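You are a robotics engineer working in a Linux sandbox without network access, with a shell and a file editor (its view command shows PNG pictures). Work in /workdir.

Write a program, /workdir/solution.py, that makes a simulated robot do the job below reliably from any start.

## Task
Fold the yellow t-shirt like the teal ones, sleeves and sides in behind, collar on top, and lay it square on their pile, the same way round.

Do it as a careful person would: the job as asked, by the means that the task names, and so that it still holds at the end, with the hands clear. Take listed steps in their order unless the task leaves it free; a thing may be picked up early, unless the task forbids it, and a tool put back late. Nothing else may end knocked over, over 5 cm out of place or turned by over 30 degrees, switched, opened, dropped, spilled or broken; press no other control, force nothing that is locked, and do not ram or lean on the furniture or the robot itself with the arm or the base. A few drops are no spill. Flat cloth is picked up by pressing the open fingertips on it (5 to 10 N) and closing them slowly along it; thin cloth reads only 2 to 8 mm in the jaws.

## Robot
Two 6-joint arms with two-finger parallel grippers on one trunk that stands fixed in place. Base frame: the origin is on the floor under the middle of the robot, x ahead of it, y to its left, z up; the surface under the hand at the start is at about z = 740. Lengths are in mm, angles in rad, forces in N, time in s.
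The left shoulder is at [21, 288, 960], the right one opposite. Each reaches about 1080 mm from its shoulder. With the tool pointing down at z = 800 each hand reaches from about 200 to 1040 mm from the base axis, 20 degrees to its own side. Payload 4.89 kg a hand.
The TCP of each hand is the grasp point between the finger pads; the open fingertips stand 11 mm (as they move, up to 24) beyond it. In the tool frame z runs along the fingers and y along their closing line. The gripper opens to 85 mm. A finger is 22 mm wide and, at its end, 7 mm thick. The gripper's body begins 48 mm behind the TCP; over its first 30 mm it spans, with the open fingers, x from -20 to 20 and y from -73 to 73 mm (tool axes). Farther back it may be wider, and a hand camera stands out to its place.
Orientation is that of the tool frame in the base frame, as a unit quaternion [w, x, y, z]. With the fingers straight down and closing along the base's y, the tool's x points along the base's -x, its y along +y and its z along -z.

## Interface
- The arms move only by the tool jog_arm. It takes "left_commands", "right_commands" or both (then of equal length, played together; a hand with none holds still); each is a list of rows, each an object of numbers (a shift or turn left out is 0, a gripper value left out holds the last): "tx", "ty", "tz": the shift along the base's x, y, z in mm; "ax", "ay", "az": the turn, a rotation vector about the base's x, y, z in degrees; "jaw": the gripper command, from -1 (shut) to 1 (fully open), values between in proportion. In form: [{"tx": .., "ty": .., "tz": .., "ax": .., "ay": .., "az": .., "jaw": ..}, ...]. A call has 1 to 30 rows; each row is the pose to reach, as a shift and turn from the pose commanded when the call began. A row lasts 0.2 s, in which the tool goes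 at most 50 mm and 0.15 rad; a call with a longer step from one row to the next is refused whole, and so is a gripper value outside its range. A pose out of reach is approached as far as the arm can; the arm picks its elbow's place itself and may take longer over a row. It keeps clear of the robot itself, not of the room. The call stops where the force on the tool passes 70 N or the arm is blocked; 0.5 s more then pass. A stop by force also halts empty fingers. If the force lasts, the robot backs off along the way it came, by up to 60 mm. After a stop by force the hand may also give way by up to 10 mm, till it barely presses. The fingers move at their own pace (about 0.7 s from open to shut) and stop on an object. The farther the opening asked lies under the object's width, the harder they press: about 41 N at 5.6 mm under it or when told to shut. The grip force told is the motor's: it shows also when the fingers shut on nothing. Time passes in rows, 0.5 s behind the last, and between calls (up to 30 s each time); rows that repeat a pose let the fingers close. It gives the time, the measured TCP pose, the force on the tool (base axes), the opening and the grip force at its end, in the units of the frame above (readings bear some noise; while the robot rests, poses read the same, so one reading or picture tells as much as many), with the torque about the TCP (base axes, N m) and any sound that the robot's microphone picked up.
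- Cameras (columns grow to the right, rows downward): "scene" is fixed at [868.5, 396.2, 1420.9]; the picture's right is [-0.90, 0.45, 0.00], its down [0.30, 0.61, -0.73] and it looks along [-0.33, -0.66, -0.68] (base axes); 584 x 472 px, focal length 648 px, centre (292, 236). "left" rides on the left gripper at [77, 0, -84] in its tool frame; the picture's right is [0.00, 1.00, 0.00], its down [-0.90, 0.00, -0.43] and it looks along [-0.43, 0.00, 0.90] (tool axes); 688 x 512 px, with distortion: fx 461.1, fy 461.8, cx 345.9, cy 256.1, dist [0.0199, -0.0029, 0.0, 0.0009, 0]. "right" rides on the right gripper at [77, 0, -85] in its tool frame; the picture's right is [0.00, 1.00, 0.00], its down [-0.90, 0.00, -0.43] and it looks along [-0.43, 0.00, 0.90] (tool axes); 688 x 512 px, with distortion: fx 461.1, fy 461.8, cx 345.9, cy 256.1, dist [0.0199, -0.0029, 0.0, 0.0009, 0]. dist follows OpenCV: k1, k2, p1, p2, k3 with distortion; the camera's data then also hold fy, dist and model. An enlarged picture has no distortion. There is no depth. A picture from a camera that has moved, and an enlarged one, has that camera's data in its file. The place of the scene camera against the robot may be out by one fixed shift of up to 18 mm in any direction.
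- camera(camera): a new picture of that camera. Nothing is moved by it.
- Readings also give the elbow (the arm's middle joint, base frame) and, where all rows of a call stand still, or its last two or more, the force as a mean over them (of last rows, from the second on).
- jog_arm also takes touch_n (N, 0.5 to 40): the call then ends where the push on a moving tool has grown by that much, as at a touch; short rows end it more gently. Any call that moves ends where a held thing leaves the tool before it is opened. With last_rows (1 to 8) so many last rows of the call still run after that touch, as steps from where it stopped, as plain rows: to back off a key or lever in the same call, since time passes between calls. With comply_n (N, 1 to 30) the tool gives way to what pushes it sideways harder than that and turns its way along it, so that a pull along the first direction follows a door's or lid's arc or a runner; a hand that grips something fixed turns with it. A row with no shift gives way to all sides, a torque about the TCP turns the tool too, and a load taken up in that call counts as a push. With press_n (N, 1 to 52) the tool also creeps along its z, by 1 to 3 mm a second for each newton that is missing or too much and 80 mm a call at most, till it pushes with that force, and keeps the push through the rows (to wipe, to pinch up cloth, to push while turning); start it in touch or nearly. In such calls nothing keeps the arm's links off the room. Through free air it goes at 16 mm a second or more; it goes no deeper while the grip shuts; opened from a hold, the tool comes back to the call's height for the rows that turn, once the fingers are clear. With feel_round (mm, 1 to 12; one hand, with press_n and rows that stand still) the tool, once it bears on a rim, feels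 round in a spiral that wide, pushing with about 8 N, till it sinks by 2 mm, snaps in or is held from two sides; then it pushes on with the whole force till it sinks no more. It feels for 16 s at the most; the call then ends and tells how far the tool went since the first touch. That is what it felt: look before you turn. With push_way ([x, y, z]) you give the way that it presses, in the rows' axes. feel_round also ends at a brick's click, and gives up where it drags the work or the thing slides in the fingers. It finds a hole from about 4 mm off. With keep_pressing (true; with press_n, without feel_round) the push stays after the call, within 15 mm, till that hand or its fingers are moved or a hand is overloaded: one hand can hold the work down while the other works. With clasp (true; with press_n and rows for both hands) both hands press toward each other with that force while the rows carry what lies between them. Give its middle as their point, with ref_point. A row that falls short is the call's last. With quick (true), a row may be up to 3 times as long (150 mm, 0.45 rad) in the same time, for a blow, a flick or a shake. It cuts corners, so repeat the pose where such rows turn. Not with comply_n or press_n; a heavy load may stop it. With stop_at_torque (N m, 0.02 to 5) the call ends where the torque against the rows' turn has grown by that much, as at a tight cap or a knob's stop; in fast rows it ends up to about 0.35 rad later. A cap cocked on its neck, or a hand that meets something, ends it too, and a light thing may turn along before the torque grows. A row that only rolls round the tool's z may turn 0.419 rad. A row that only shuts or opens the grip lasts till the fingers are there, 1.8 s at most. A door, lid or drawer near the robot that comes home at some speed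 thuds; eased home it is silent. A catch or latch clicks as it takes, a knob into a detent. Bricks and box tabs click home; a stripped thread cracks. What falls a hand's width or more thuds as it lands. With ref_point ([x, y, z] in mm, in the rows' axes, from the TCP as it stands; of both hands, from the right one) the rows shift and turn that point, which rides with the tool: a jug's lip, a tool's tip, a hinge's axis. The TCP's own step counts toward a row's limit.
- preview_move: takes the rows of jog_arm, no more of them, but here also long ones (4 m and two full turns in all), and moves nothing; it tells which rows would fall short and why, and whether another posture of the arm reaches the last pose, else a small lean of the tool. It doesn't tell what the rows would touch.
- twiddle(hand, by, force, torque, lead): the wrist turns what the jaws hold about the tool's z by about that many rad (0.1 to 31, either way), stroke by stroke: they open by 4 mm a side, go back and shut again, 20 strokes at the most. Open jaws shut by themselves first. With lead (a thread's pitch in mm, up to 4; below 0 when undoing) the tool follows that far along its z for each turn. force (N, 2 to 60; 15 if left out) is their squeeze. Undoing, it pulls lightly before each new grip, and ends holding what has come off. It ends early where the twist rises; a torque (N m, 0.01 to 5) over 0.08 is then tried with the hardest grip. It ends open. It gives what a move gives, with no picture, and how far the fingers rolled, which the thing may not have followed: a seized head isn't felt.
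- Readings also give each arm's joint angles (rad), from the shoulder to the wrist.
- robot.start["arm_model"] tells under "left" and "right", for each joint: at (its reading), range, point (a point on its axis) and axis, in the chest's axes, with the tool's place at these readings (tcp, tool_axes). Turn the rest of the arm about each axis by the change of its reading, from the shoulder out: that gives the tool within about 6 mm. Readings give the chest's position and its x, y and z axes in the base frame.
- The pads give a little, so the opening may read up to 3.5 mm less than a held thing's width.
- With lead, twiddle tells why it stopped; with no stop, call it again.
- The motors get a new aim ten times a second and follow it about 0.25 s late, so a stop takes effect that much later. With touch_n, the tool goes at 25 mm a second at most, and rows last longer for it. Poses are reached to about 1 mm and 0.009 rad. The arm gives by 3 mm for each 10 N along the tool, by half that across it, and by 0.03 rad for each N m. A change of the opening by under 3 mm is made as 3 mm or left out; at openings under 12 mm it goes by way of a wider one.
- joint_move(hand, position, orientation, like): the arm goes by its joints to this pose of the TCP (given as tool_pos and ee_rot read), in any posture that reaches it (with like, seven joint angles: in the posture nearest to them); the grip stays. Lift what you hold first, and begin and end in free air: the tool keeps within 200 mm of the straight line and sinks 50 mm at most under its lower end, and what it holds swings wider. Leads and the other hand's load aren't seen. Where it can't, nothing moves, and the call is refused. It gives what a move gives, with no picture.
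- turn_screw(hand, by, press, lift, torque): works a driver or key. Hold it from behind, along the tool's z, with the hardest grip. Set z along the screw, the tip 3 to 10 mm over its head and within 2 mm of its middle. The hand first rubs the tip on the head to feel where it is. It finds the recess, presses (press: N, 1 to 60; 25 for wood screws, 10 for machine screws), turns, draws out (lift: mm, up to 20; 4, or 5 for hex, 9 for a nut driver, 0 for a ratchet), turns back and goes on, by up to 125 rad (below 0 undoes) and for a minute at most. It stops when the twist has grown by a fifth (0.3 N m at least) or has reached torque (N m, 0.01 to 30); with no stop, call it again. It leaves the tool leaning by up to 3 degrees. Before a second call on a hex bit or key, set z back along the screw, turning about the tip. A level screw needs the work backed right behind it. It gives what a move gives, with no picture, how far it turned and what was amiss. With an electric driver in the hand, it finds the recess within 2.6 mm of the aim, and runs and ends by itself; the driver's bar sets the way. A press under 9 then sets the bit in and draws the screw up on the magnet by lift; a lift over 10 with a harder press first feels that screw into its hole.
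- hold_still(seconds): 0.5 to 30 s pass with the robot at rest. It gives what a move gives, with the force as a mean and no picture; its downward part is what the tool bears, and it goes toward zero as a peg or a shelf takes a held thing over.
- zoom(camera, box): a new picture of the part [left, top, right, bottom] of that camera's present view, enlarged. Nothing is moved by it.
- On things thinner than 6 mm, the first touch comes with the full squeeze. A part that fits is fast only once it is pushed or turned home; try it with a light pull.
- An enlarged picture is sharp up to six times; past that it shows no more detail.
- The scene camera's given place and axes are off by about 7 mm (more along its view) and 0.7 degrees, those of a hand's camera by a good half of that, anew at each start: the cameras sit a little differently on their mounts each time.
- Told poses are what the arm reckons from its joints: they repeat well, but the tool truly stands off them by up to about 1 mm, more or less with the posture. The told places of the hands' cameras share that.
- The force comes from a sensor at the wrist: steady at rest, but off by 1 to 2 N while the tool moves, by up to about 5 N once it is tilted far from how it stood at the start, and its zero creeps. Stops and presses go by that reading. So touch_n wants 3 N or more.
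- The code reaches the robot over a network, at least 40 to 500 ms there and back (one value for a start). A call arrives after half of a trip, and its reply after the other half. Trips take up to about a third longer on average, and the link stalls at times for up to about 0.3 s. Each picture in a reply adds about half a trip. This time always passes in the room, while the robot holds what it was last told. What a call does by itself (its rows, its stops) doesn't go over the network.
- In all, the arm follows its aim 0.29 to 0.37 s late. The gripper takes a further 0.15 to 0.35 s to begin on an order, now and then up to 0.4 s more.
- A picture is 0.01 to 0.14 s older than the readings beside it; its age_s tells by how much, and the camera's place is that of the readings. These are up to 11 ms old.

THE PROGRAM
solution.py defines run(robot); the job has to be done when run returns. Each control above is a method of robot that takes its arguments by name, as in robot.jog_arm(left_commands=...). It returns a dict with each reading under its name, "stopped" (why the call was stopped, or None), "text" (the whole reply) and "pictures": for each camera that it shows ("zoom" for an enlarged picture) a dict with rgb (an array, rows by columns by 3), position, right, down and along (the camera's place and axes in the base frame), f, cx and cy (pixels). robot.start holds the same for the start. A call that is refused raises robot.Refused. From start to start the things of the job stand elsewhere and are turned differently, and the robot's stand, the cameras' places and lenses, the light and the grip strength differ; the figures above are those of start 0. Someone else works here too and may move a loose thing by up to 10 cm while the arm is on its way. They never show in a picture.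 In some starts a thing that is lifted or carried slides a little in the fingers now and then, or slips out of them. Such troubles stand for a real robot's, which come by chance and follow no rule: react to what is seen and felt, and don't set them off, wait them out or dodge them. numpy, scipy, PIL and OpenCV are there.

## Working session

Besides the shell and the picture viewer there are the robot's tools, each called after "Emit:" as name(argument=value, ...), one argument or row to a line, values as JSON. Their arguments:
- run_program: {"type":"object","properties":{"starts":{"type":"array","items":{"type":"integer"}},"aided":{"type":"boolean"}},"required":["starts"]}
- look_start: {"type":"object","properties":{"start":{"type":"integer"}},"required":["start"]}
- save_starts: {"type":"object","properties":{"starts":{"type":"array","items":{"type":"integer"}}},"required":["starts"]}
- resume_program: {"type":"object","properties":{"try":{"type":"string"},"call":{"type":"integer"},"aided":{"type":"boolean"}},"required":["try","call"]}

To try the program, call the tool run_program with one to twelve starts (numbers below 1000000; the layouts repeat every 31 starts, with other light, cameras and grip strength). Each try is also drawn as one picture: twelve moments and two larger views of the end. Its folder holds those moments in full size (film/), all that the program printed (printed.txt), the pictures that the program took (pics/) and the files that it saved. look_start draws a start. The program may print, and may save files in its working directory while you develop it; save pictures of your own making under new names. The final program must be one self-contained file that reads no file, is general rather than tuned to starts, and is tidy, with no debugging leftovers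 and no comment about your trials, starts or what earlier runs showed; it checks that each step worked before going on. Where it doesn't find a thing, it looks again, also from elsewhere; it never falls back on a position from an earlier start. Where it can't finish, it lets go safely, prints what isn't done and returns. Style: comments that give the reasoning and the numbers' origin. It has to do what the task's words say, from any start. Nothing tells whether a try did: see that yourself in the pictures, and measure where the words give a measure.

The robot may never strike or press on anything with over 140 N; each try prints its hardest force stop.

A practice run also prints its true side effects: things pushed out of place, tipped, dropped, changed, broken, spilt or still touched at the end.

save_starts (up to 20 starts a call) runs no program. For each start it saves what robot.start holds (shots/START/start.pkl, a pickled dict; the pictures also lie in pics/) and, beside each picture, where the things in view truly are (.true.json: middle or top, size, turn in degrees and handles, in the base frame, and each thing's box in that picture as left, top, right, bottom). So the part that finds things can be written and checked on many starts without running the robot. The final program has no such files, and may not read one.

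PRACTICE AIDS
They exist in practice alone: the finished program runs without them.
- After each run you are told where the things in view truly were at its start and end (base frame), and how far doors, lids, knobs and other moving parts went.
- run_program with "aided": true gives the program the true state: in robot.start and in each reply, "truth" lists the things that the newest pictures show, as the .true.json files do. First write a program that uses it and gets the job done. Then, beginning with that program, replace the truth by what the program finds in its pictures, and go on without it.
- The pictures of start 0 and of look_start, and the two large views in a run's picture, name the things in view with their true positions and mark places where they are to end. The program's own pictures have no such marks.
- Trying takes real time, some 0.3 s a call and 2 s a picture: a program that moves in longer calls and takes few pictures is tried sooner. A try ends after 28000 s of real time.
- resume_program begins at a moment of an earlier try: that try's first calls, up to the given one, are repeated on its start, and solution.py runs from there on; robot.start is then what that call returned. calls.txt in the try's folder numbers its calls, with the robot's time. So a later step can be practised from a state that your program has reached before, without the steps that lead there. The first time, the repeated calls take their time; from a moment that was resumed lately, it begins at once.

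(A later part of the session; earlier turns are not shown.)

View /tmp/g0.png

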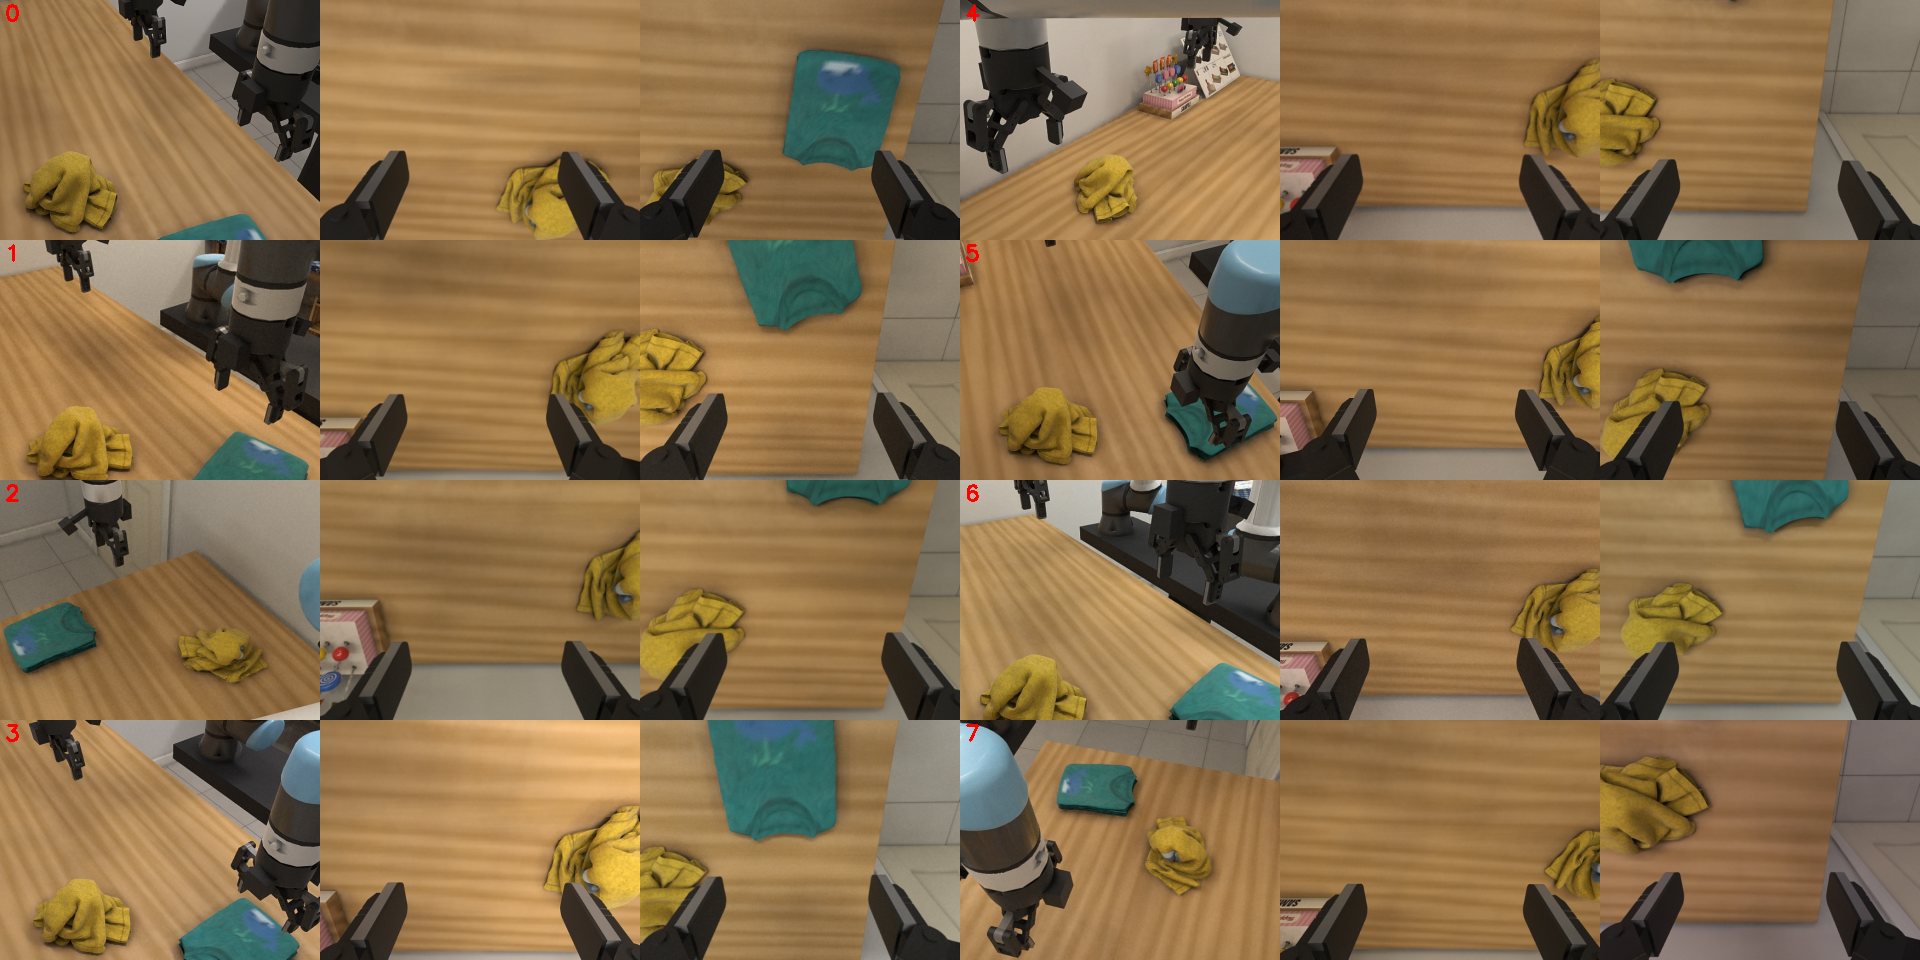

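View /tmp/g1.png

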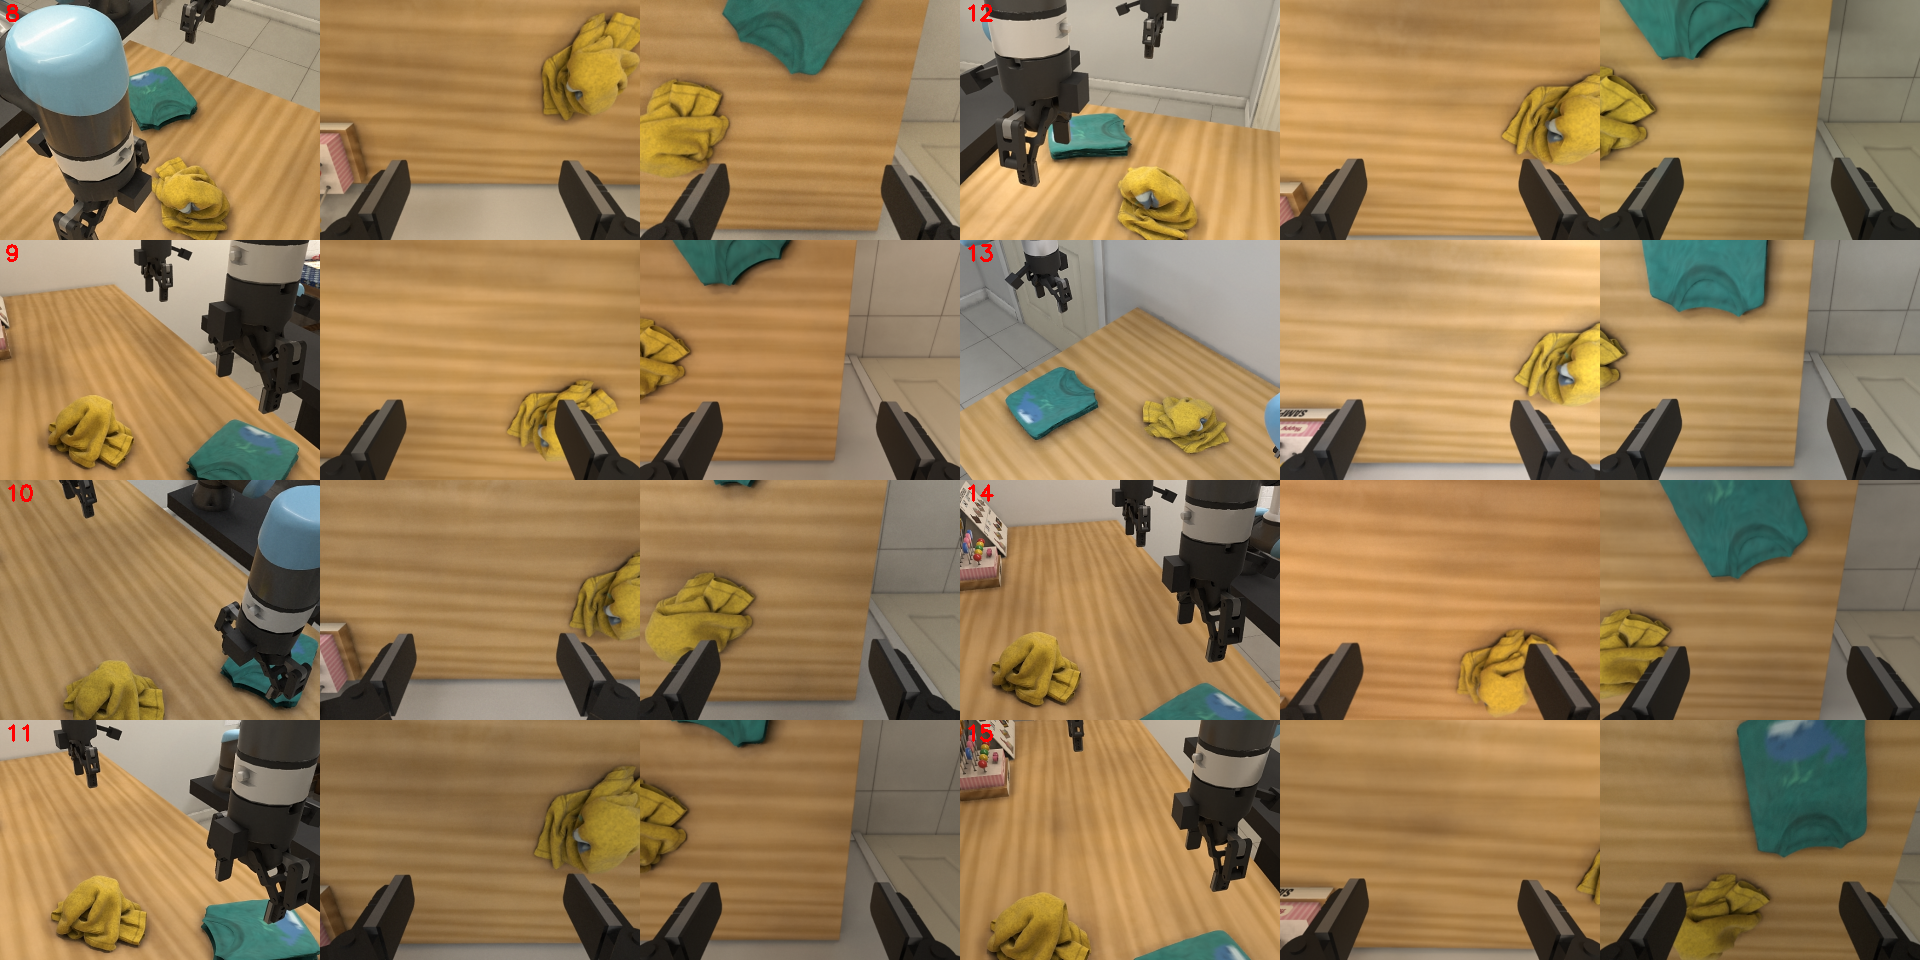

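View /tmp/g2.png

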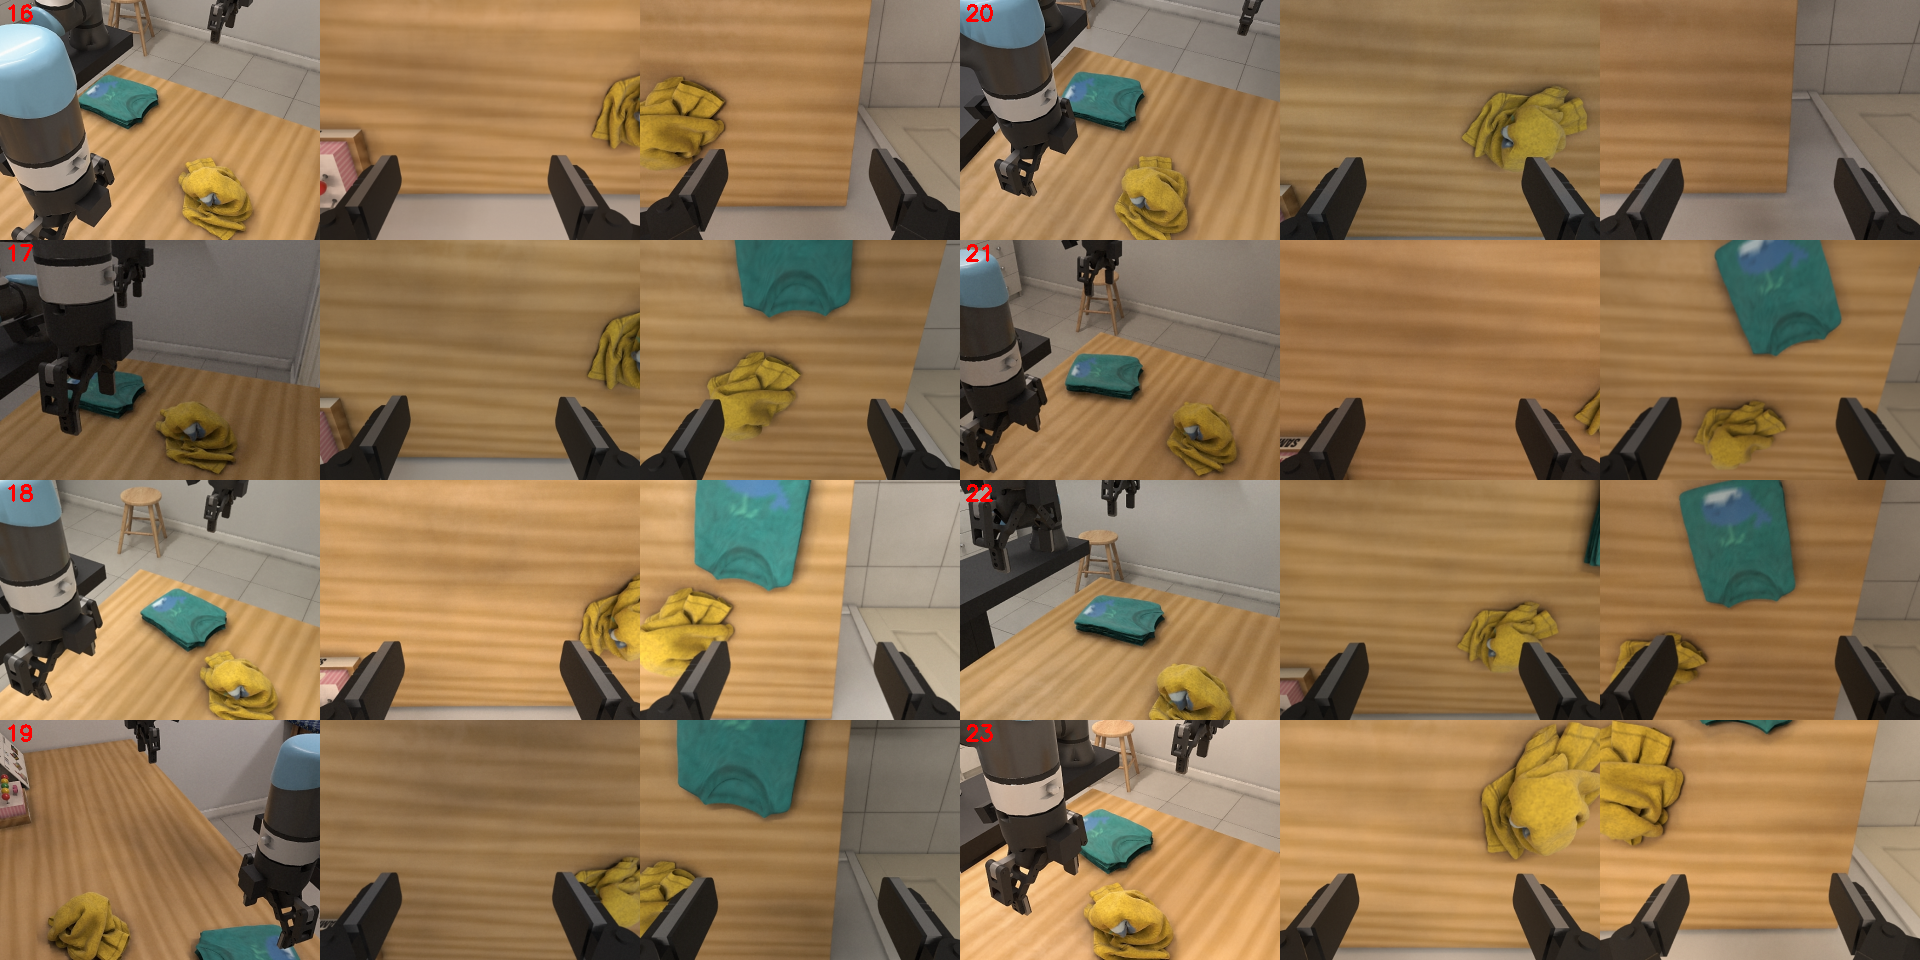

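View /tmp/g3.png

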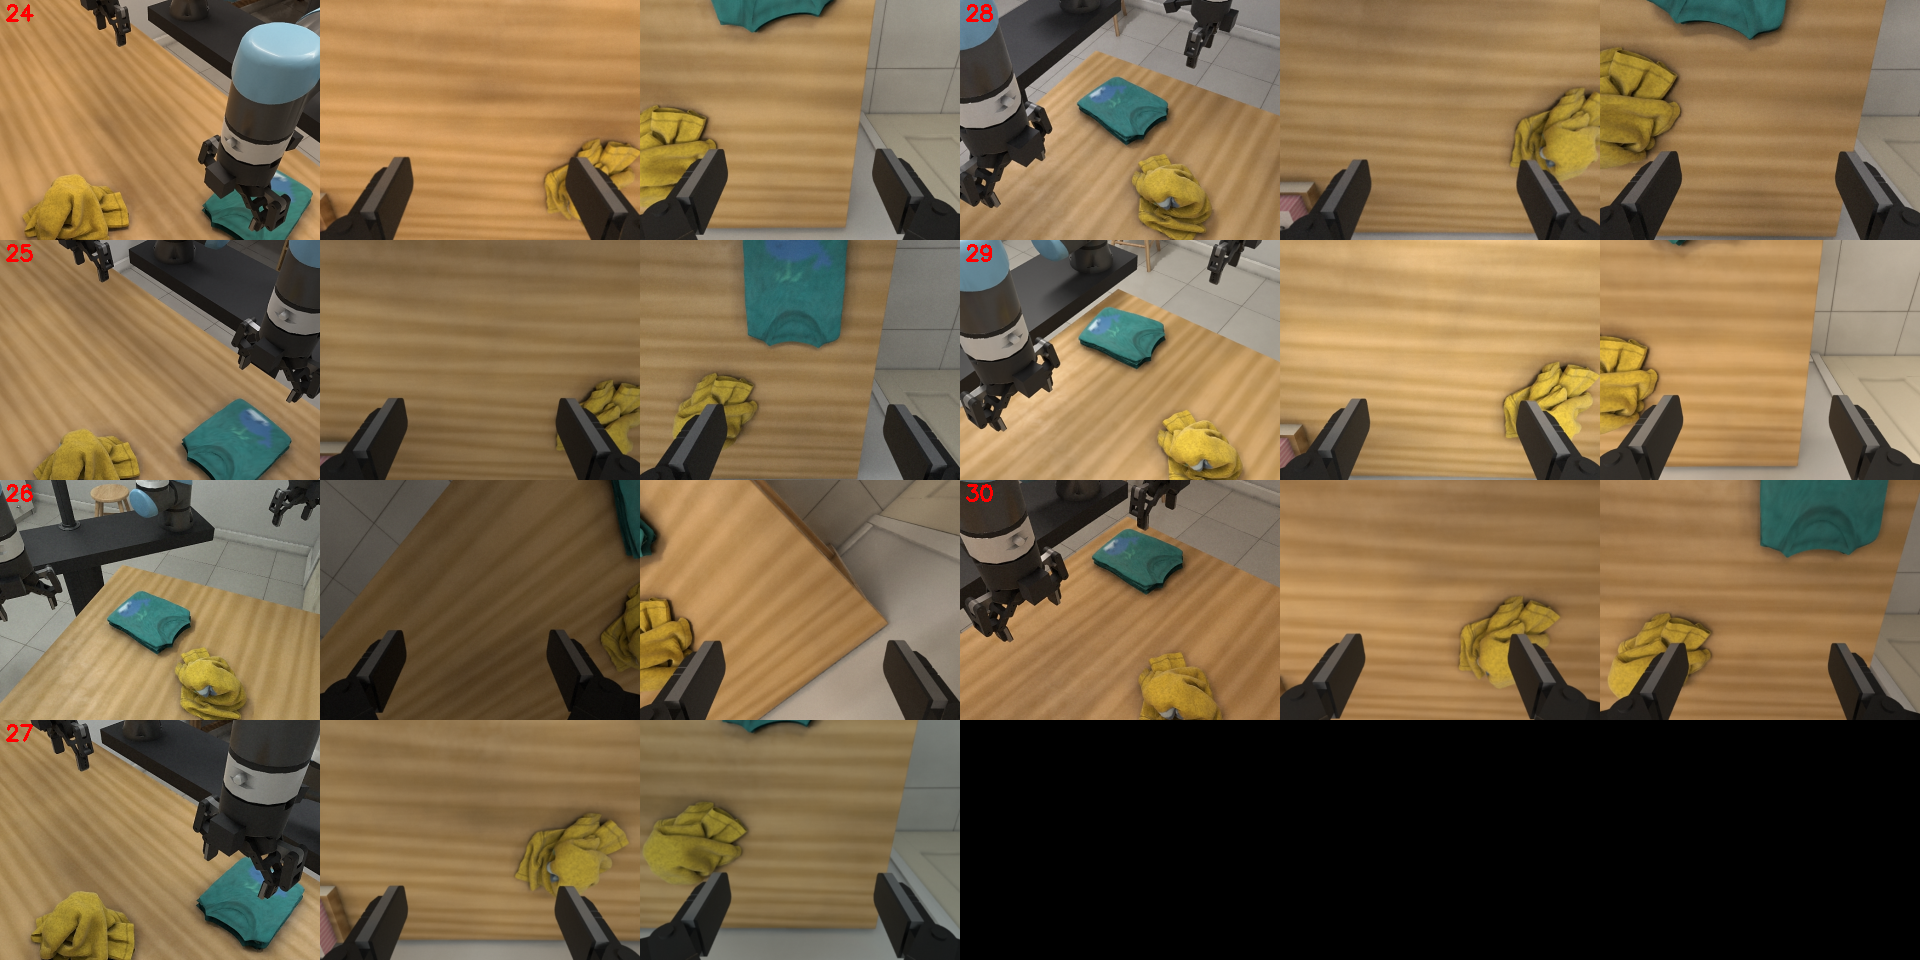

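```bash
cd /workdir; cat > /tmp/m2.py <<'E'
import json,pickle,numpy as np,cv2
for s in range(31):
    T={}
    for c in ['scene','left','right']:
        for t in json.load(open(f'shots/{s}/pics/000_{c}.true.json'))['things']:
            T[t['name']]=t
    t=T['yellow t-shirt']
    c=np.array(t['centre']); n=np.array(t['neck'])-c
    a=np.arctan2(n[1],n[0]); R=np.array([[np.cos(a),np.sin(a)],[-np.sin(a),np.cos(a)]])
    print(s,round(np.degrees(a)%360),np.round(np.linalg.norm(n[:2])),[np.round(R@(np.array(p)-c)[:2]).tolist() for p in t['own_corners']],list(T))
E
python3 /tmp/m2.py
```

```text
0 157 87.0 [[-75.0, -25.0], [-7.0, 1.0], [74.0, -83.0], [-72.0, 60.0]] ['yellow t-shirt', 'folded teal t-shirt']
1 171 87.0 [[-75.0, -25.0], [-7.0, 2.0], [73.0, -82.0], [-73.0, 60.0]] ['yellow t-shirt', 'folded teal t-shirt']
2 170 87.0 [[-75.0, -26.0], [-7.0, 2.0], [74.0, -82.0], [-73.0, 59.0]] ['yellow t-shirt', 'folded teal t-shirt']
3 165 87.0 [[-75.0, -25.0], [-8.0, 2.0], [73.0, -82.0], [-73.0, 59.0]] ['yellow t-shirt', 'folded teal t-shirt']
4 172 87.0 [[-75.0, -26.0], [-7.0, 1.0], [74.0, -83.0], [-74.0, 59.0]] ['yellow t-shirt', 'folded teal t-shirt']
5 176 87.0 [[-75.0, -26.0], [-7.0, 2.0], [74.0, -82.0], [-73.0, 59.0]] ['yellow t-shirt', 'folded teal t-shirt']
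6 155 86.0 [[-76.0, -25.0], [-8.0, 2.0], [73.0, -82.0], [-74.0, 60.0]] ['yellow t-shirt', 'folded teal t-shirt']
7 143 88.0 [[-75.0, -25.0], [-7.0, 1.0], [74.0, -82.0], [-72.0, 59.0]] ['yellow t-shirt', 'folded teal t-shirt']
8 182 87.0 [[-75.0, -25.0], [-7.0, 1.0], [73.0, -83.0], [-73.0, 60.0]] ['yellow t-shirt', 'folded teal t-shirt']
9 153 86.0 [[-76.0, -24.0], [-8.0, 2.0], [73.0, -82.0], [-73.0, 60.0]] ['yellow t-shirt', 'folded teal t-shirt']
10 167 86.0 [[-76.0, -24.0], [-8.0, 2.0], [73.0, -82.0], [-73.0, 60.0]] ['yellow t-shirt', 'folded teal t-shirt']
11 162 87.0 [[-75.0, -24.0], [-7.0, 2.0], [74.0, -82.0], [-72.0, 61.0]] ['yellow t-shirt', 'folded teal t-shirt']
12 150 87.0 [[-75.0, -24.0], [-7.0, 2.0], [73.0, -83.0], [-73.0, 61.0]] ['yellow t-shirt', 'folded teal t-shirt']
13 149 87.0 [[-75.0, -25.0], [-7.0, 2.0], [74.0, -82.0], [-73.0, 60.0]] ['yellow t-shirt', 'folded teal t-shirt']
14 168 87.0 [[-74.0, -26.0], [-7.0, 1.0], [75.0, -82.0], [-73.0, 59.0]] ['yellow t-shirt', 'folded teal t-shirt']
15 161 87.0 [[-76.0, -26.0], [-8.0, 1.0], [74.0, -82.0], [-73.0, 60.0]] ['yellow t-shirt', 'folded teal t-shirt']
16 167 86.0 [[-75.0, -25.0], [-7.0, 1.0], [73.0, -82.0], [-74.0, 60.0]] ['yellow t-shirt', 'folded teal t-shirt']
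17 168 86.0 [[-76.0, -24.0], [-8.0, 2.0], [73.0, -83.0], [-73.0, 61.0]] ['yellow t-shirt', 'folded teal t-shirt']
18 173 87.0 [[-76.0, -25.0], [-7.0, 2.0], [73.0, -82.0], [-74.0, 61.0]] ['yellow t-shirt', 'folded teal t-shirt']
19 156 86.0 [[-76.0, -24.0], [-8.0, 2.0], [73.0, -83.0], [-73.0, 61.0]] ['yellow t-shirt', 'folded teal t-shirt']
20 142 87.0 [[-75.0, -24.0], [-7.0, 2.0], [73.0, -82.0], [-73.0, 61.0]] ['yellow t-shirt', 'folded teal t-shirt']
21 147 87.0 [[-76.0, -25.0], [-8.0, 1.0], [73.0, -82.0], [-73.0, 60.0]] ['yellow t-shirt', 'folded teal t-shirt']
22 147 87.0 [[-76.0, -25.0], [-8.0, 1.0], [72.0, -83.0], [-73.0, 60.0]] ['yellow t-shirt', 'folded teal t-shirt']
23 184 86.0 [[-75.0, -26.0], [-8.0, 2.0], [73.0, -82.0], [-74.0, 59.0]] ['yellow t-shirt', 'folded teal t-shirt']
24 184 86.0 [[-75.0, -26.0], [-8.0, 2.0], [73.0, -82.0], [-74.0, 59.0]] ['yellow t-shirt', 'folded teal t-shirt']
25 181 87.0 [[-75.0, -25.0], [-7.0, 1.0], [74.0, -82.0], [-73.0, 60.0]] ['yellow t-shirt', 'folded teal t-shirt']
26 208 87.0 [[-75.0, -24.0], [-7.0, 2.0], [73.0, -82.0], [-73.0, 60.0]] ['yellow t-shirt', 'folded teal t-shirt']
27 158 87.0 [[-75.0, -25.0], [-7.0, 1.0], [74.0, -82.0], [-72.0, 60.0]] ['yellow t-shirt', 'folded teal t-shirt']
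28 172 87.0 [[-75.0, -26.0], [-7.0, 1.0], [74.0, -83.0], [-74.0, 59.0]] ['yellow t-shirt', 'folded teal t-shirt']
29 183 87.0 [[-76.0, -25.0], [-8.0, 1.0], [73.0, -82.0], [-73.0, 60.0]] ['yellow t-shirt', 'folded teal t-shirt']
30 172 87.0 [[-75.0, -26.0], [-7.0, 1.0], [73.0, -83.0], [-73.0, 59.0]] ['yellow t-shirt', 'folded teal t-shirt']
```

```bash
cd /workdir; mkdir -p dev; cat > solution.py <<'E'
import numpy as np, time, pickle, os
from scipy.spatial.transform import Rotation as Rot
def quat2R(q): return Rot.from_quat([q[1],q[2],q[3],q[0]])
DOWN=Rot.from_quat([0,1,0,0])
def ori(yaw,pitch=0):
    return Rot.from_euler('z',yaw,degrees=True)*Rot.from_euler('y',pitch,degrees=True)*DOWN
class B:
    def __init__(s,robot):
        s.r=robot; s.last=robot.start
    def pose(s,h): return np.array(s.last[h+'_tool_pos']),quat2R(s.last[h+'_ee_rot'])
    def move(s,step=45,**g):
        n=1;D={}
        for h,(p,R) in g.items():
            p0,R0=s.pose(h); d=np.array(p)-p0; rv=(R*R0.inv()).as_rotvec()
            D[h]=(d,rv); n=max(n,int(np.ceil(np.linalg.norm(d)/step)),int(np.ceil(np.linalg.norm(rv)/0.14)))
        kw={}
        for h,(d,rv) in D.items():
            kw[h+'_commands']=[dict(zip(['tx','ty','tz','ax','ay','az'],map(float,np.r_[d,np.degrees(rv)]*(i+1)/n))) for i in range(n)]
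        t=time.time(); s.last=s.r.jog_arm(**kw); print(n,'rows real',time.time()-t,list(s.last.get('pictures',{})),s.last['clock'],s.last['stopped'])
def run(robot):
    print(os.getcwd(),os.listdir('.'),[a for a in dir(robot) if not a.startswith('_')])
    b=B(robot)
    b.move(left=([650,200,1300],ori(0,25)),right=([650,-450,1300],ori(0,25)))
    print(b.last['text']); print(list(b.last))
    for c in ['left','right']:
        t=time.time(); r=robot.camera(camera=c); print('cam',time.time()-t,r['clock'] if 'clock' in r else r['text'])
    b.move(left=([650,400,1200],ori(0,25)),right=([750,-100,1000],ori(0,10)))
    r=robot.camera(camera='right')
    r=robot.zoom(camera='right',box=[200,100,500,330]); print({k:v for k,v in r['pictures']['zoom'].items() if k!='rgb'}, r['pictures']['zoom']['rgb'].shape)
    b.move(right=([680,-80,880],ori(0,-10)))
    r=robot.camera(camera='right')
    b.move(right=([790,-80,950],ori(0,15)))
    r=robot.camera(camera='right')
E
```

```text
(no output)
```

Emit:
run_program(
  starts=[0],
  aided=true,
)

```text
start 0: the program ran to its end; ended at 10 s after 10 calls; force stops 0; side effects: none; picture: runs/004_start0/film.png
truly, at the start (base frame, mm): yellow t-shirt middle [828.0, -100.0, 772.0], its own corners (two of the hem, then the upper outer ends) [[907.0, -106.0, 741.0], [834.0, -104.0, 741.0], [792.0, 5.0, 741.0], [871.0, -184.0, 741.0]], the middle of its top edge [748.0, -66.0, 745.0], 21% lying open; folded teal t-shirt middle [634.0, 206.0, 771.0], turned -97.0 degrees; folded teal t-shirt middle [640.0, 200.0, 750.0], turned -99.0 degrees
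truly, at the end (base frame, mm): yellow t-shirt middle [828.0, -100.0, 772.0], its own corners (two of the hem, then the upper outer ends) [[907.0, -106.0, 741.0], [834.0, -104.0, 741.0], [792.0, 5.0, 741.0], [871.0, -184.0, 741.0]], the middle of its top edge [748.0, -66.0, 745.0], 21% lying open; folded teal t-shirt middle [634.0, 206.0, 771.0], turned -97.0 degrees; folded teal t-shirt middle [640.0, 200.0, 750.0], turned -99.0 degrees
/workdir/runs/004_start0 ['.link', 'solution.py', 'printed.txt', 'pics'] ['Refused', 'start']
9 rows real 2.51766300201416 [] 2.5 None
clock: 2.5
left_tool_pos: [634.0, 191.3, 1260.7]
left_ee_rot: [-0.182, 0.0, 0.983, -0.002]
left_ft_force: [0.2, -0.2, 0.6]
left_wrist_torque: [0.06, -0.03, -0.04]
left_width: 85.0
left_grasp_force: 0.1
left_joint angles: [0.14, 0.796, 0.0, 0.035, 0.468, 1.518, 0.131]
left_elbow: [360.1, 371.1, 1257.9]
left hand out of reach, approached as far as the arm can: row 8 (row 8: joint 3 at its end (1 is at the shoulder); short by 11.0 mm and 0.017 rad)
right_tool_pos: [640.2, -426.7, 1268.4]
right_ee_rot: [-0.19, 0.0, 0.982, 0.002]
right_ft_force: [-0.6, -0.4, -0.4]
right_wrist_torque: [0.01, -0.04, -0.01]
right_width: 85.0
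right_grasp_force: 0.0
right_joint angles: [-0.213, 0.593, 0.0, 0.391, 0.609, 1.648, -0.197]
right_elbow: [293.8, -463.0, 1312.0]
left joints allow a turn about the tool's z of: [3.142, -2.793]
right joints allow a turn about the tool's z of: [3.142, -2.793]
chest position: [0.1, 0.1, 959.9]
chest axes: [[1.0, 0.0, 0.0], [0.0, 1.0, 0.0], [0.0, 0.0, 1.0]]
['stopped', 'text', 'clock', 'left_tool_pos', 'left_ee_rot', 'left_ft_force', 'left_wrist_torque', 'left_width', 'left_grasp_force', 'left_joint angles', 'left_elbow', 'left hand out of reach, approached as far as the arm can', 'right_tool_pos', 'right_ee_rot', 'right_ft_force', 'right_wrist_torque', 'right_width', 'right_grasp_force', 'right_joint angles', 'right_elbow', "left joints allow a turn about the tool's z of", "right joints allow a turn about the tool's z of", 'chest position', 'chest axes', 'truth', 'pictures']
cam 1.362971544265747 taken
cam 1.2141520977020264 taken
10 rows real 2.4380946159362793 [] 6.1 None
{'position': array([ 689.1,  -98.9, 1095.7]), 'right': array([ 4.0e-04,  1.0e+00, -4.7e-03]), 'down': array([9.653e-01, 8.000e-04, 2.612e-01]), 'along': array([ 0.2611, -0.0046, -0.9652]), 'f': 1025.0, 'cx': 335.1, 'cy': 345.6, 'age_s': 0.026} (510, 688, 3)
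4 rows real 1.5906929969787598 [] 8.2 None
4 rows real 2.229126214981079 [] 10.0 None
```

```bash
cd /workdir; ls -la runs/004_start0 runs/004_start0/pics; cat runs/004_start0/calls.txt | cut -c1-200; python3 -c "
import cv2,glob,numpy as np
f=sorted(glob.glob('runs/004_start0/pics/*.png'))[-6:]
print(f)
ims=[cv2.resize(cv2.imread(x),(688,512)) for x in f]
cv2.imwrite('/tmp/a.png',np.vstack([np.hstack(ims[:3]),np.hstack(ims[3:])]))"
```

```text
runs/004_start0:
total 816
drwxr-xr-x 4 agent agent   4096 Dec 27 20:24 .
drwxr-xr-x 4 agent agent   4096 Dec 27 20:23 ..
-rw-r--r-- 1 agent agent    155 Jan  1  1970 calls.txt
drwxr-xr-x 2 agent agent   4096 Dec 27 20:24 film
-rw-r--r-- 1 agent agent 806623 Jan  1  1970 film.png
drwxr-xr-x 2 agent agent   4096 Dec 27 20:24 pics
-rw-r--r-- 1 agent agent   2091 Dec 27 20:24 printed.txt
-rw-r--r-- 1 agent agent   1874 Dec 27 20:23 solution.py

runs/004_start0/pics:
total 3448
drwxr-xr-x 2 agent agent   4096 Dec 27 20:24 .
drwxr-xr-x 4 agent agent   4096 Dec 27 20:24 ..
-rw-r--r-- 1 agent agent    268 Jan  1  1970 000_left.json
-rw-r--r-- 1 agent agent 469642 Jan  1  1970 000_left.png
-rw-r--r-- 1 agent agent    270 Jan  1  1970 000_right.json
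-rw-r--r-- 1 agent agent 362485 Jan  1  1970 000_right.png
-rw-r--r-- 1 agent agent    194 Jan  1  1970 000_scene.json
-rw-r--r-- 1 agent agent 339634 Jan  1  1970 000_scene.png
-rw-r--r-- 1 agent agent    268 Jan  1  1970 002_left.json
-rw-r--r-- 1 agent agent 469282 Jan  1  1970 002_left.png
-rw-r--r-- 1 agent agent    269 Jan  1  1970 003_right.json
-rw-r--r-- 1 agent agent 363011 Jan  1  1970 003_right.png
-rw-r--r-- 1 agent agent    269 Jan  1  1970 006_right.json
-rw-r--r-- 1 agent agent 371432 Jan  1  1970 006_right.png
-rw-r--r-- 1 agent agent    195 Jan  1  1970 007_zoom.json
-rw-r--r-- 1 agent agent 355379 Jan  1  1970 007_zoom.png
-rw-r--r-- 1 agent agent    262 Jan  1  1970 009_right.json
-rw-r--r-- 1 agent agent 368776 Jan  1  1970 009_right.png
-rw-r--r-- 1 agent agent    270 Jan  1  1970 011_right.json
-rw-r--r-- 1 agent agent 370132 Jan  1  1970 011_right.png
1 2.5 s jog_arm
2 2.7 s camera
3 2.9 s camera
4 6.1 s jog_arm
5 6.2 s camera
6 6.5 s zoom
7 8.2 s jog_arm
8 8.3 s camera
9 10.0 s jog_arm
10 10.2 s camera
['runs/004_start0/pics/002_left.png', 'runs/004_start0/pics/003_right.png', 'runs/004_start0/pics/006_right.png', 'runs/004_start0/pics/007_zoom.png', 'runs/004_start0/pics/009_right.png', 'runs/004_start0/pics/011_right.png']
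```

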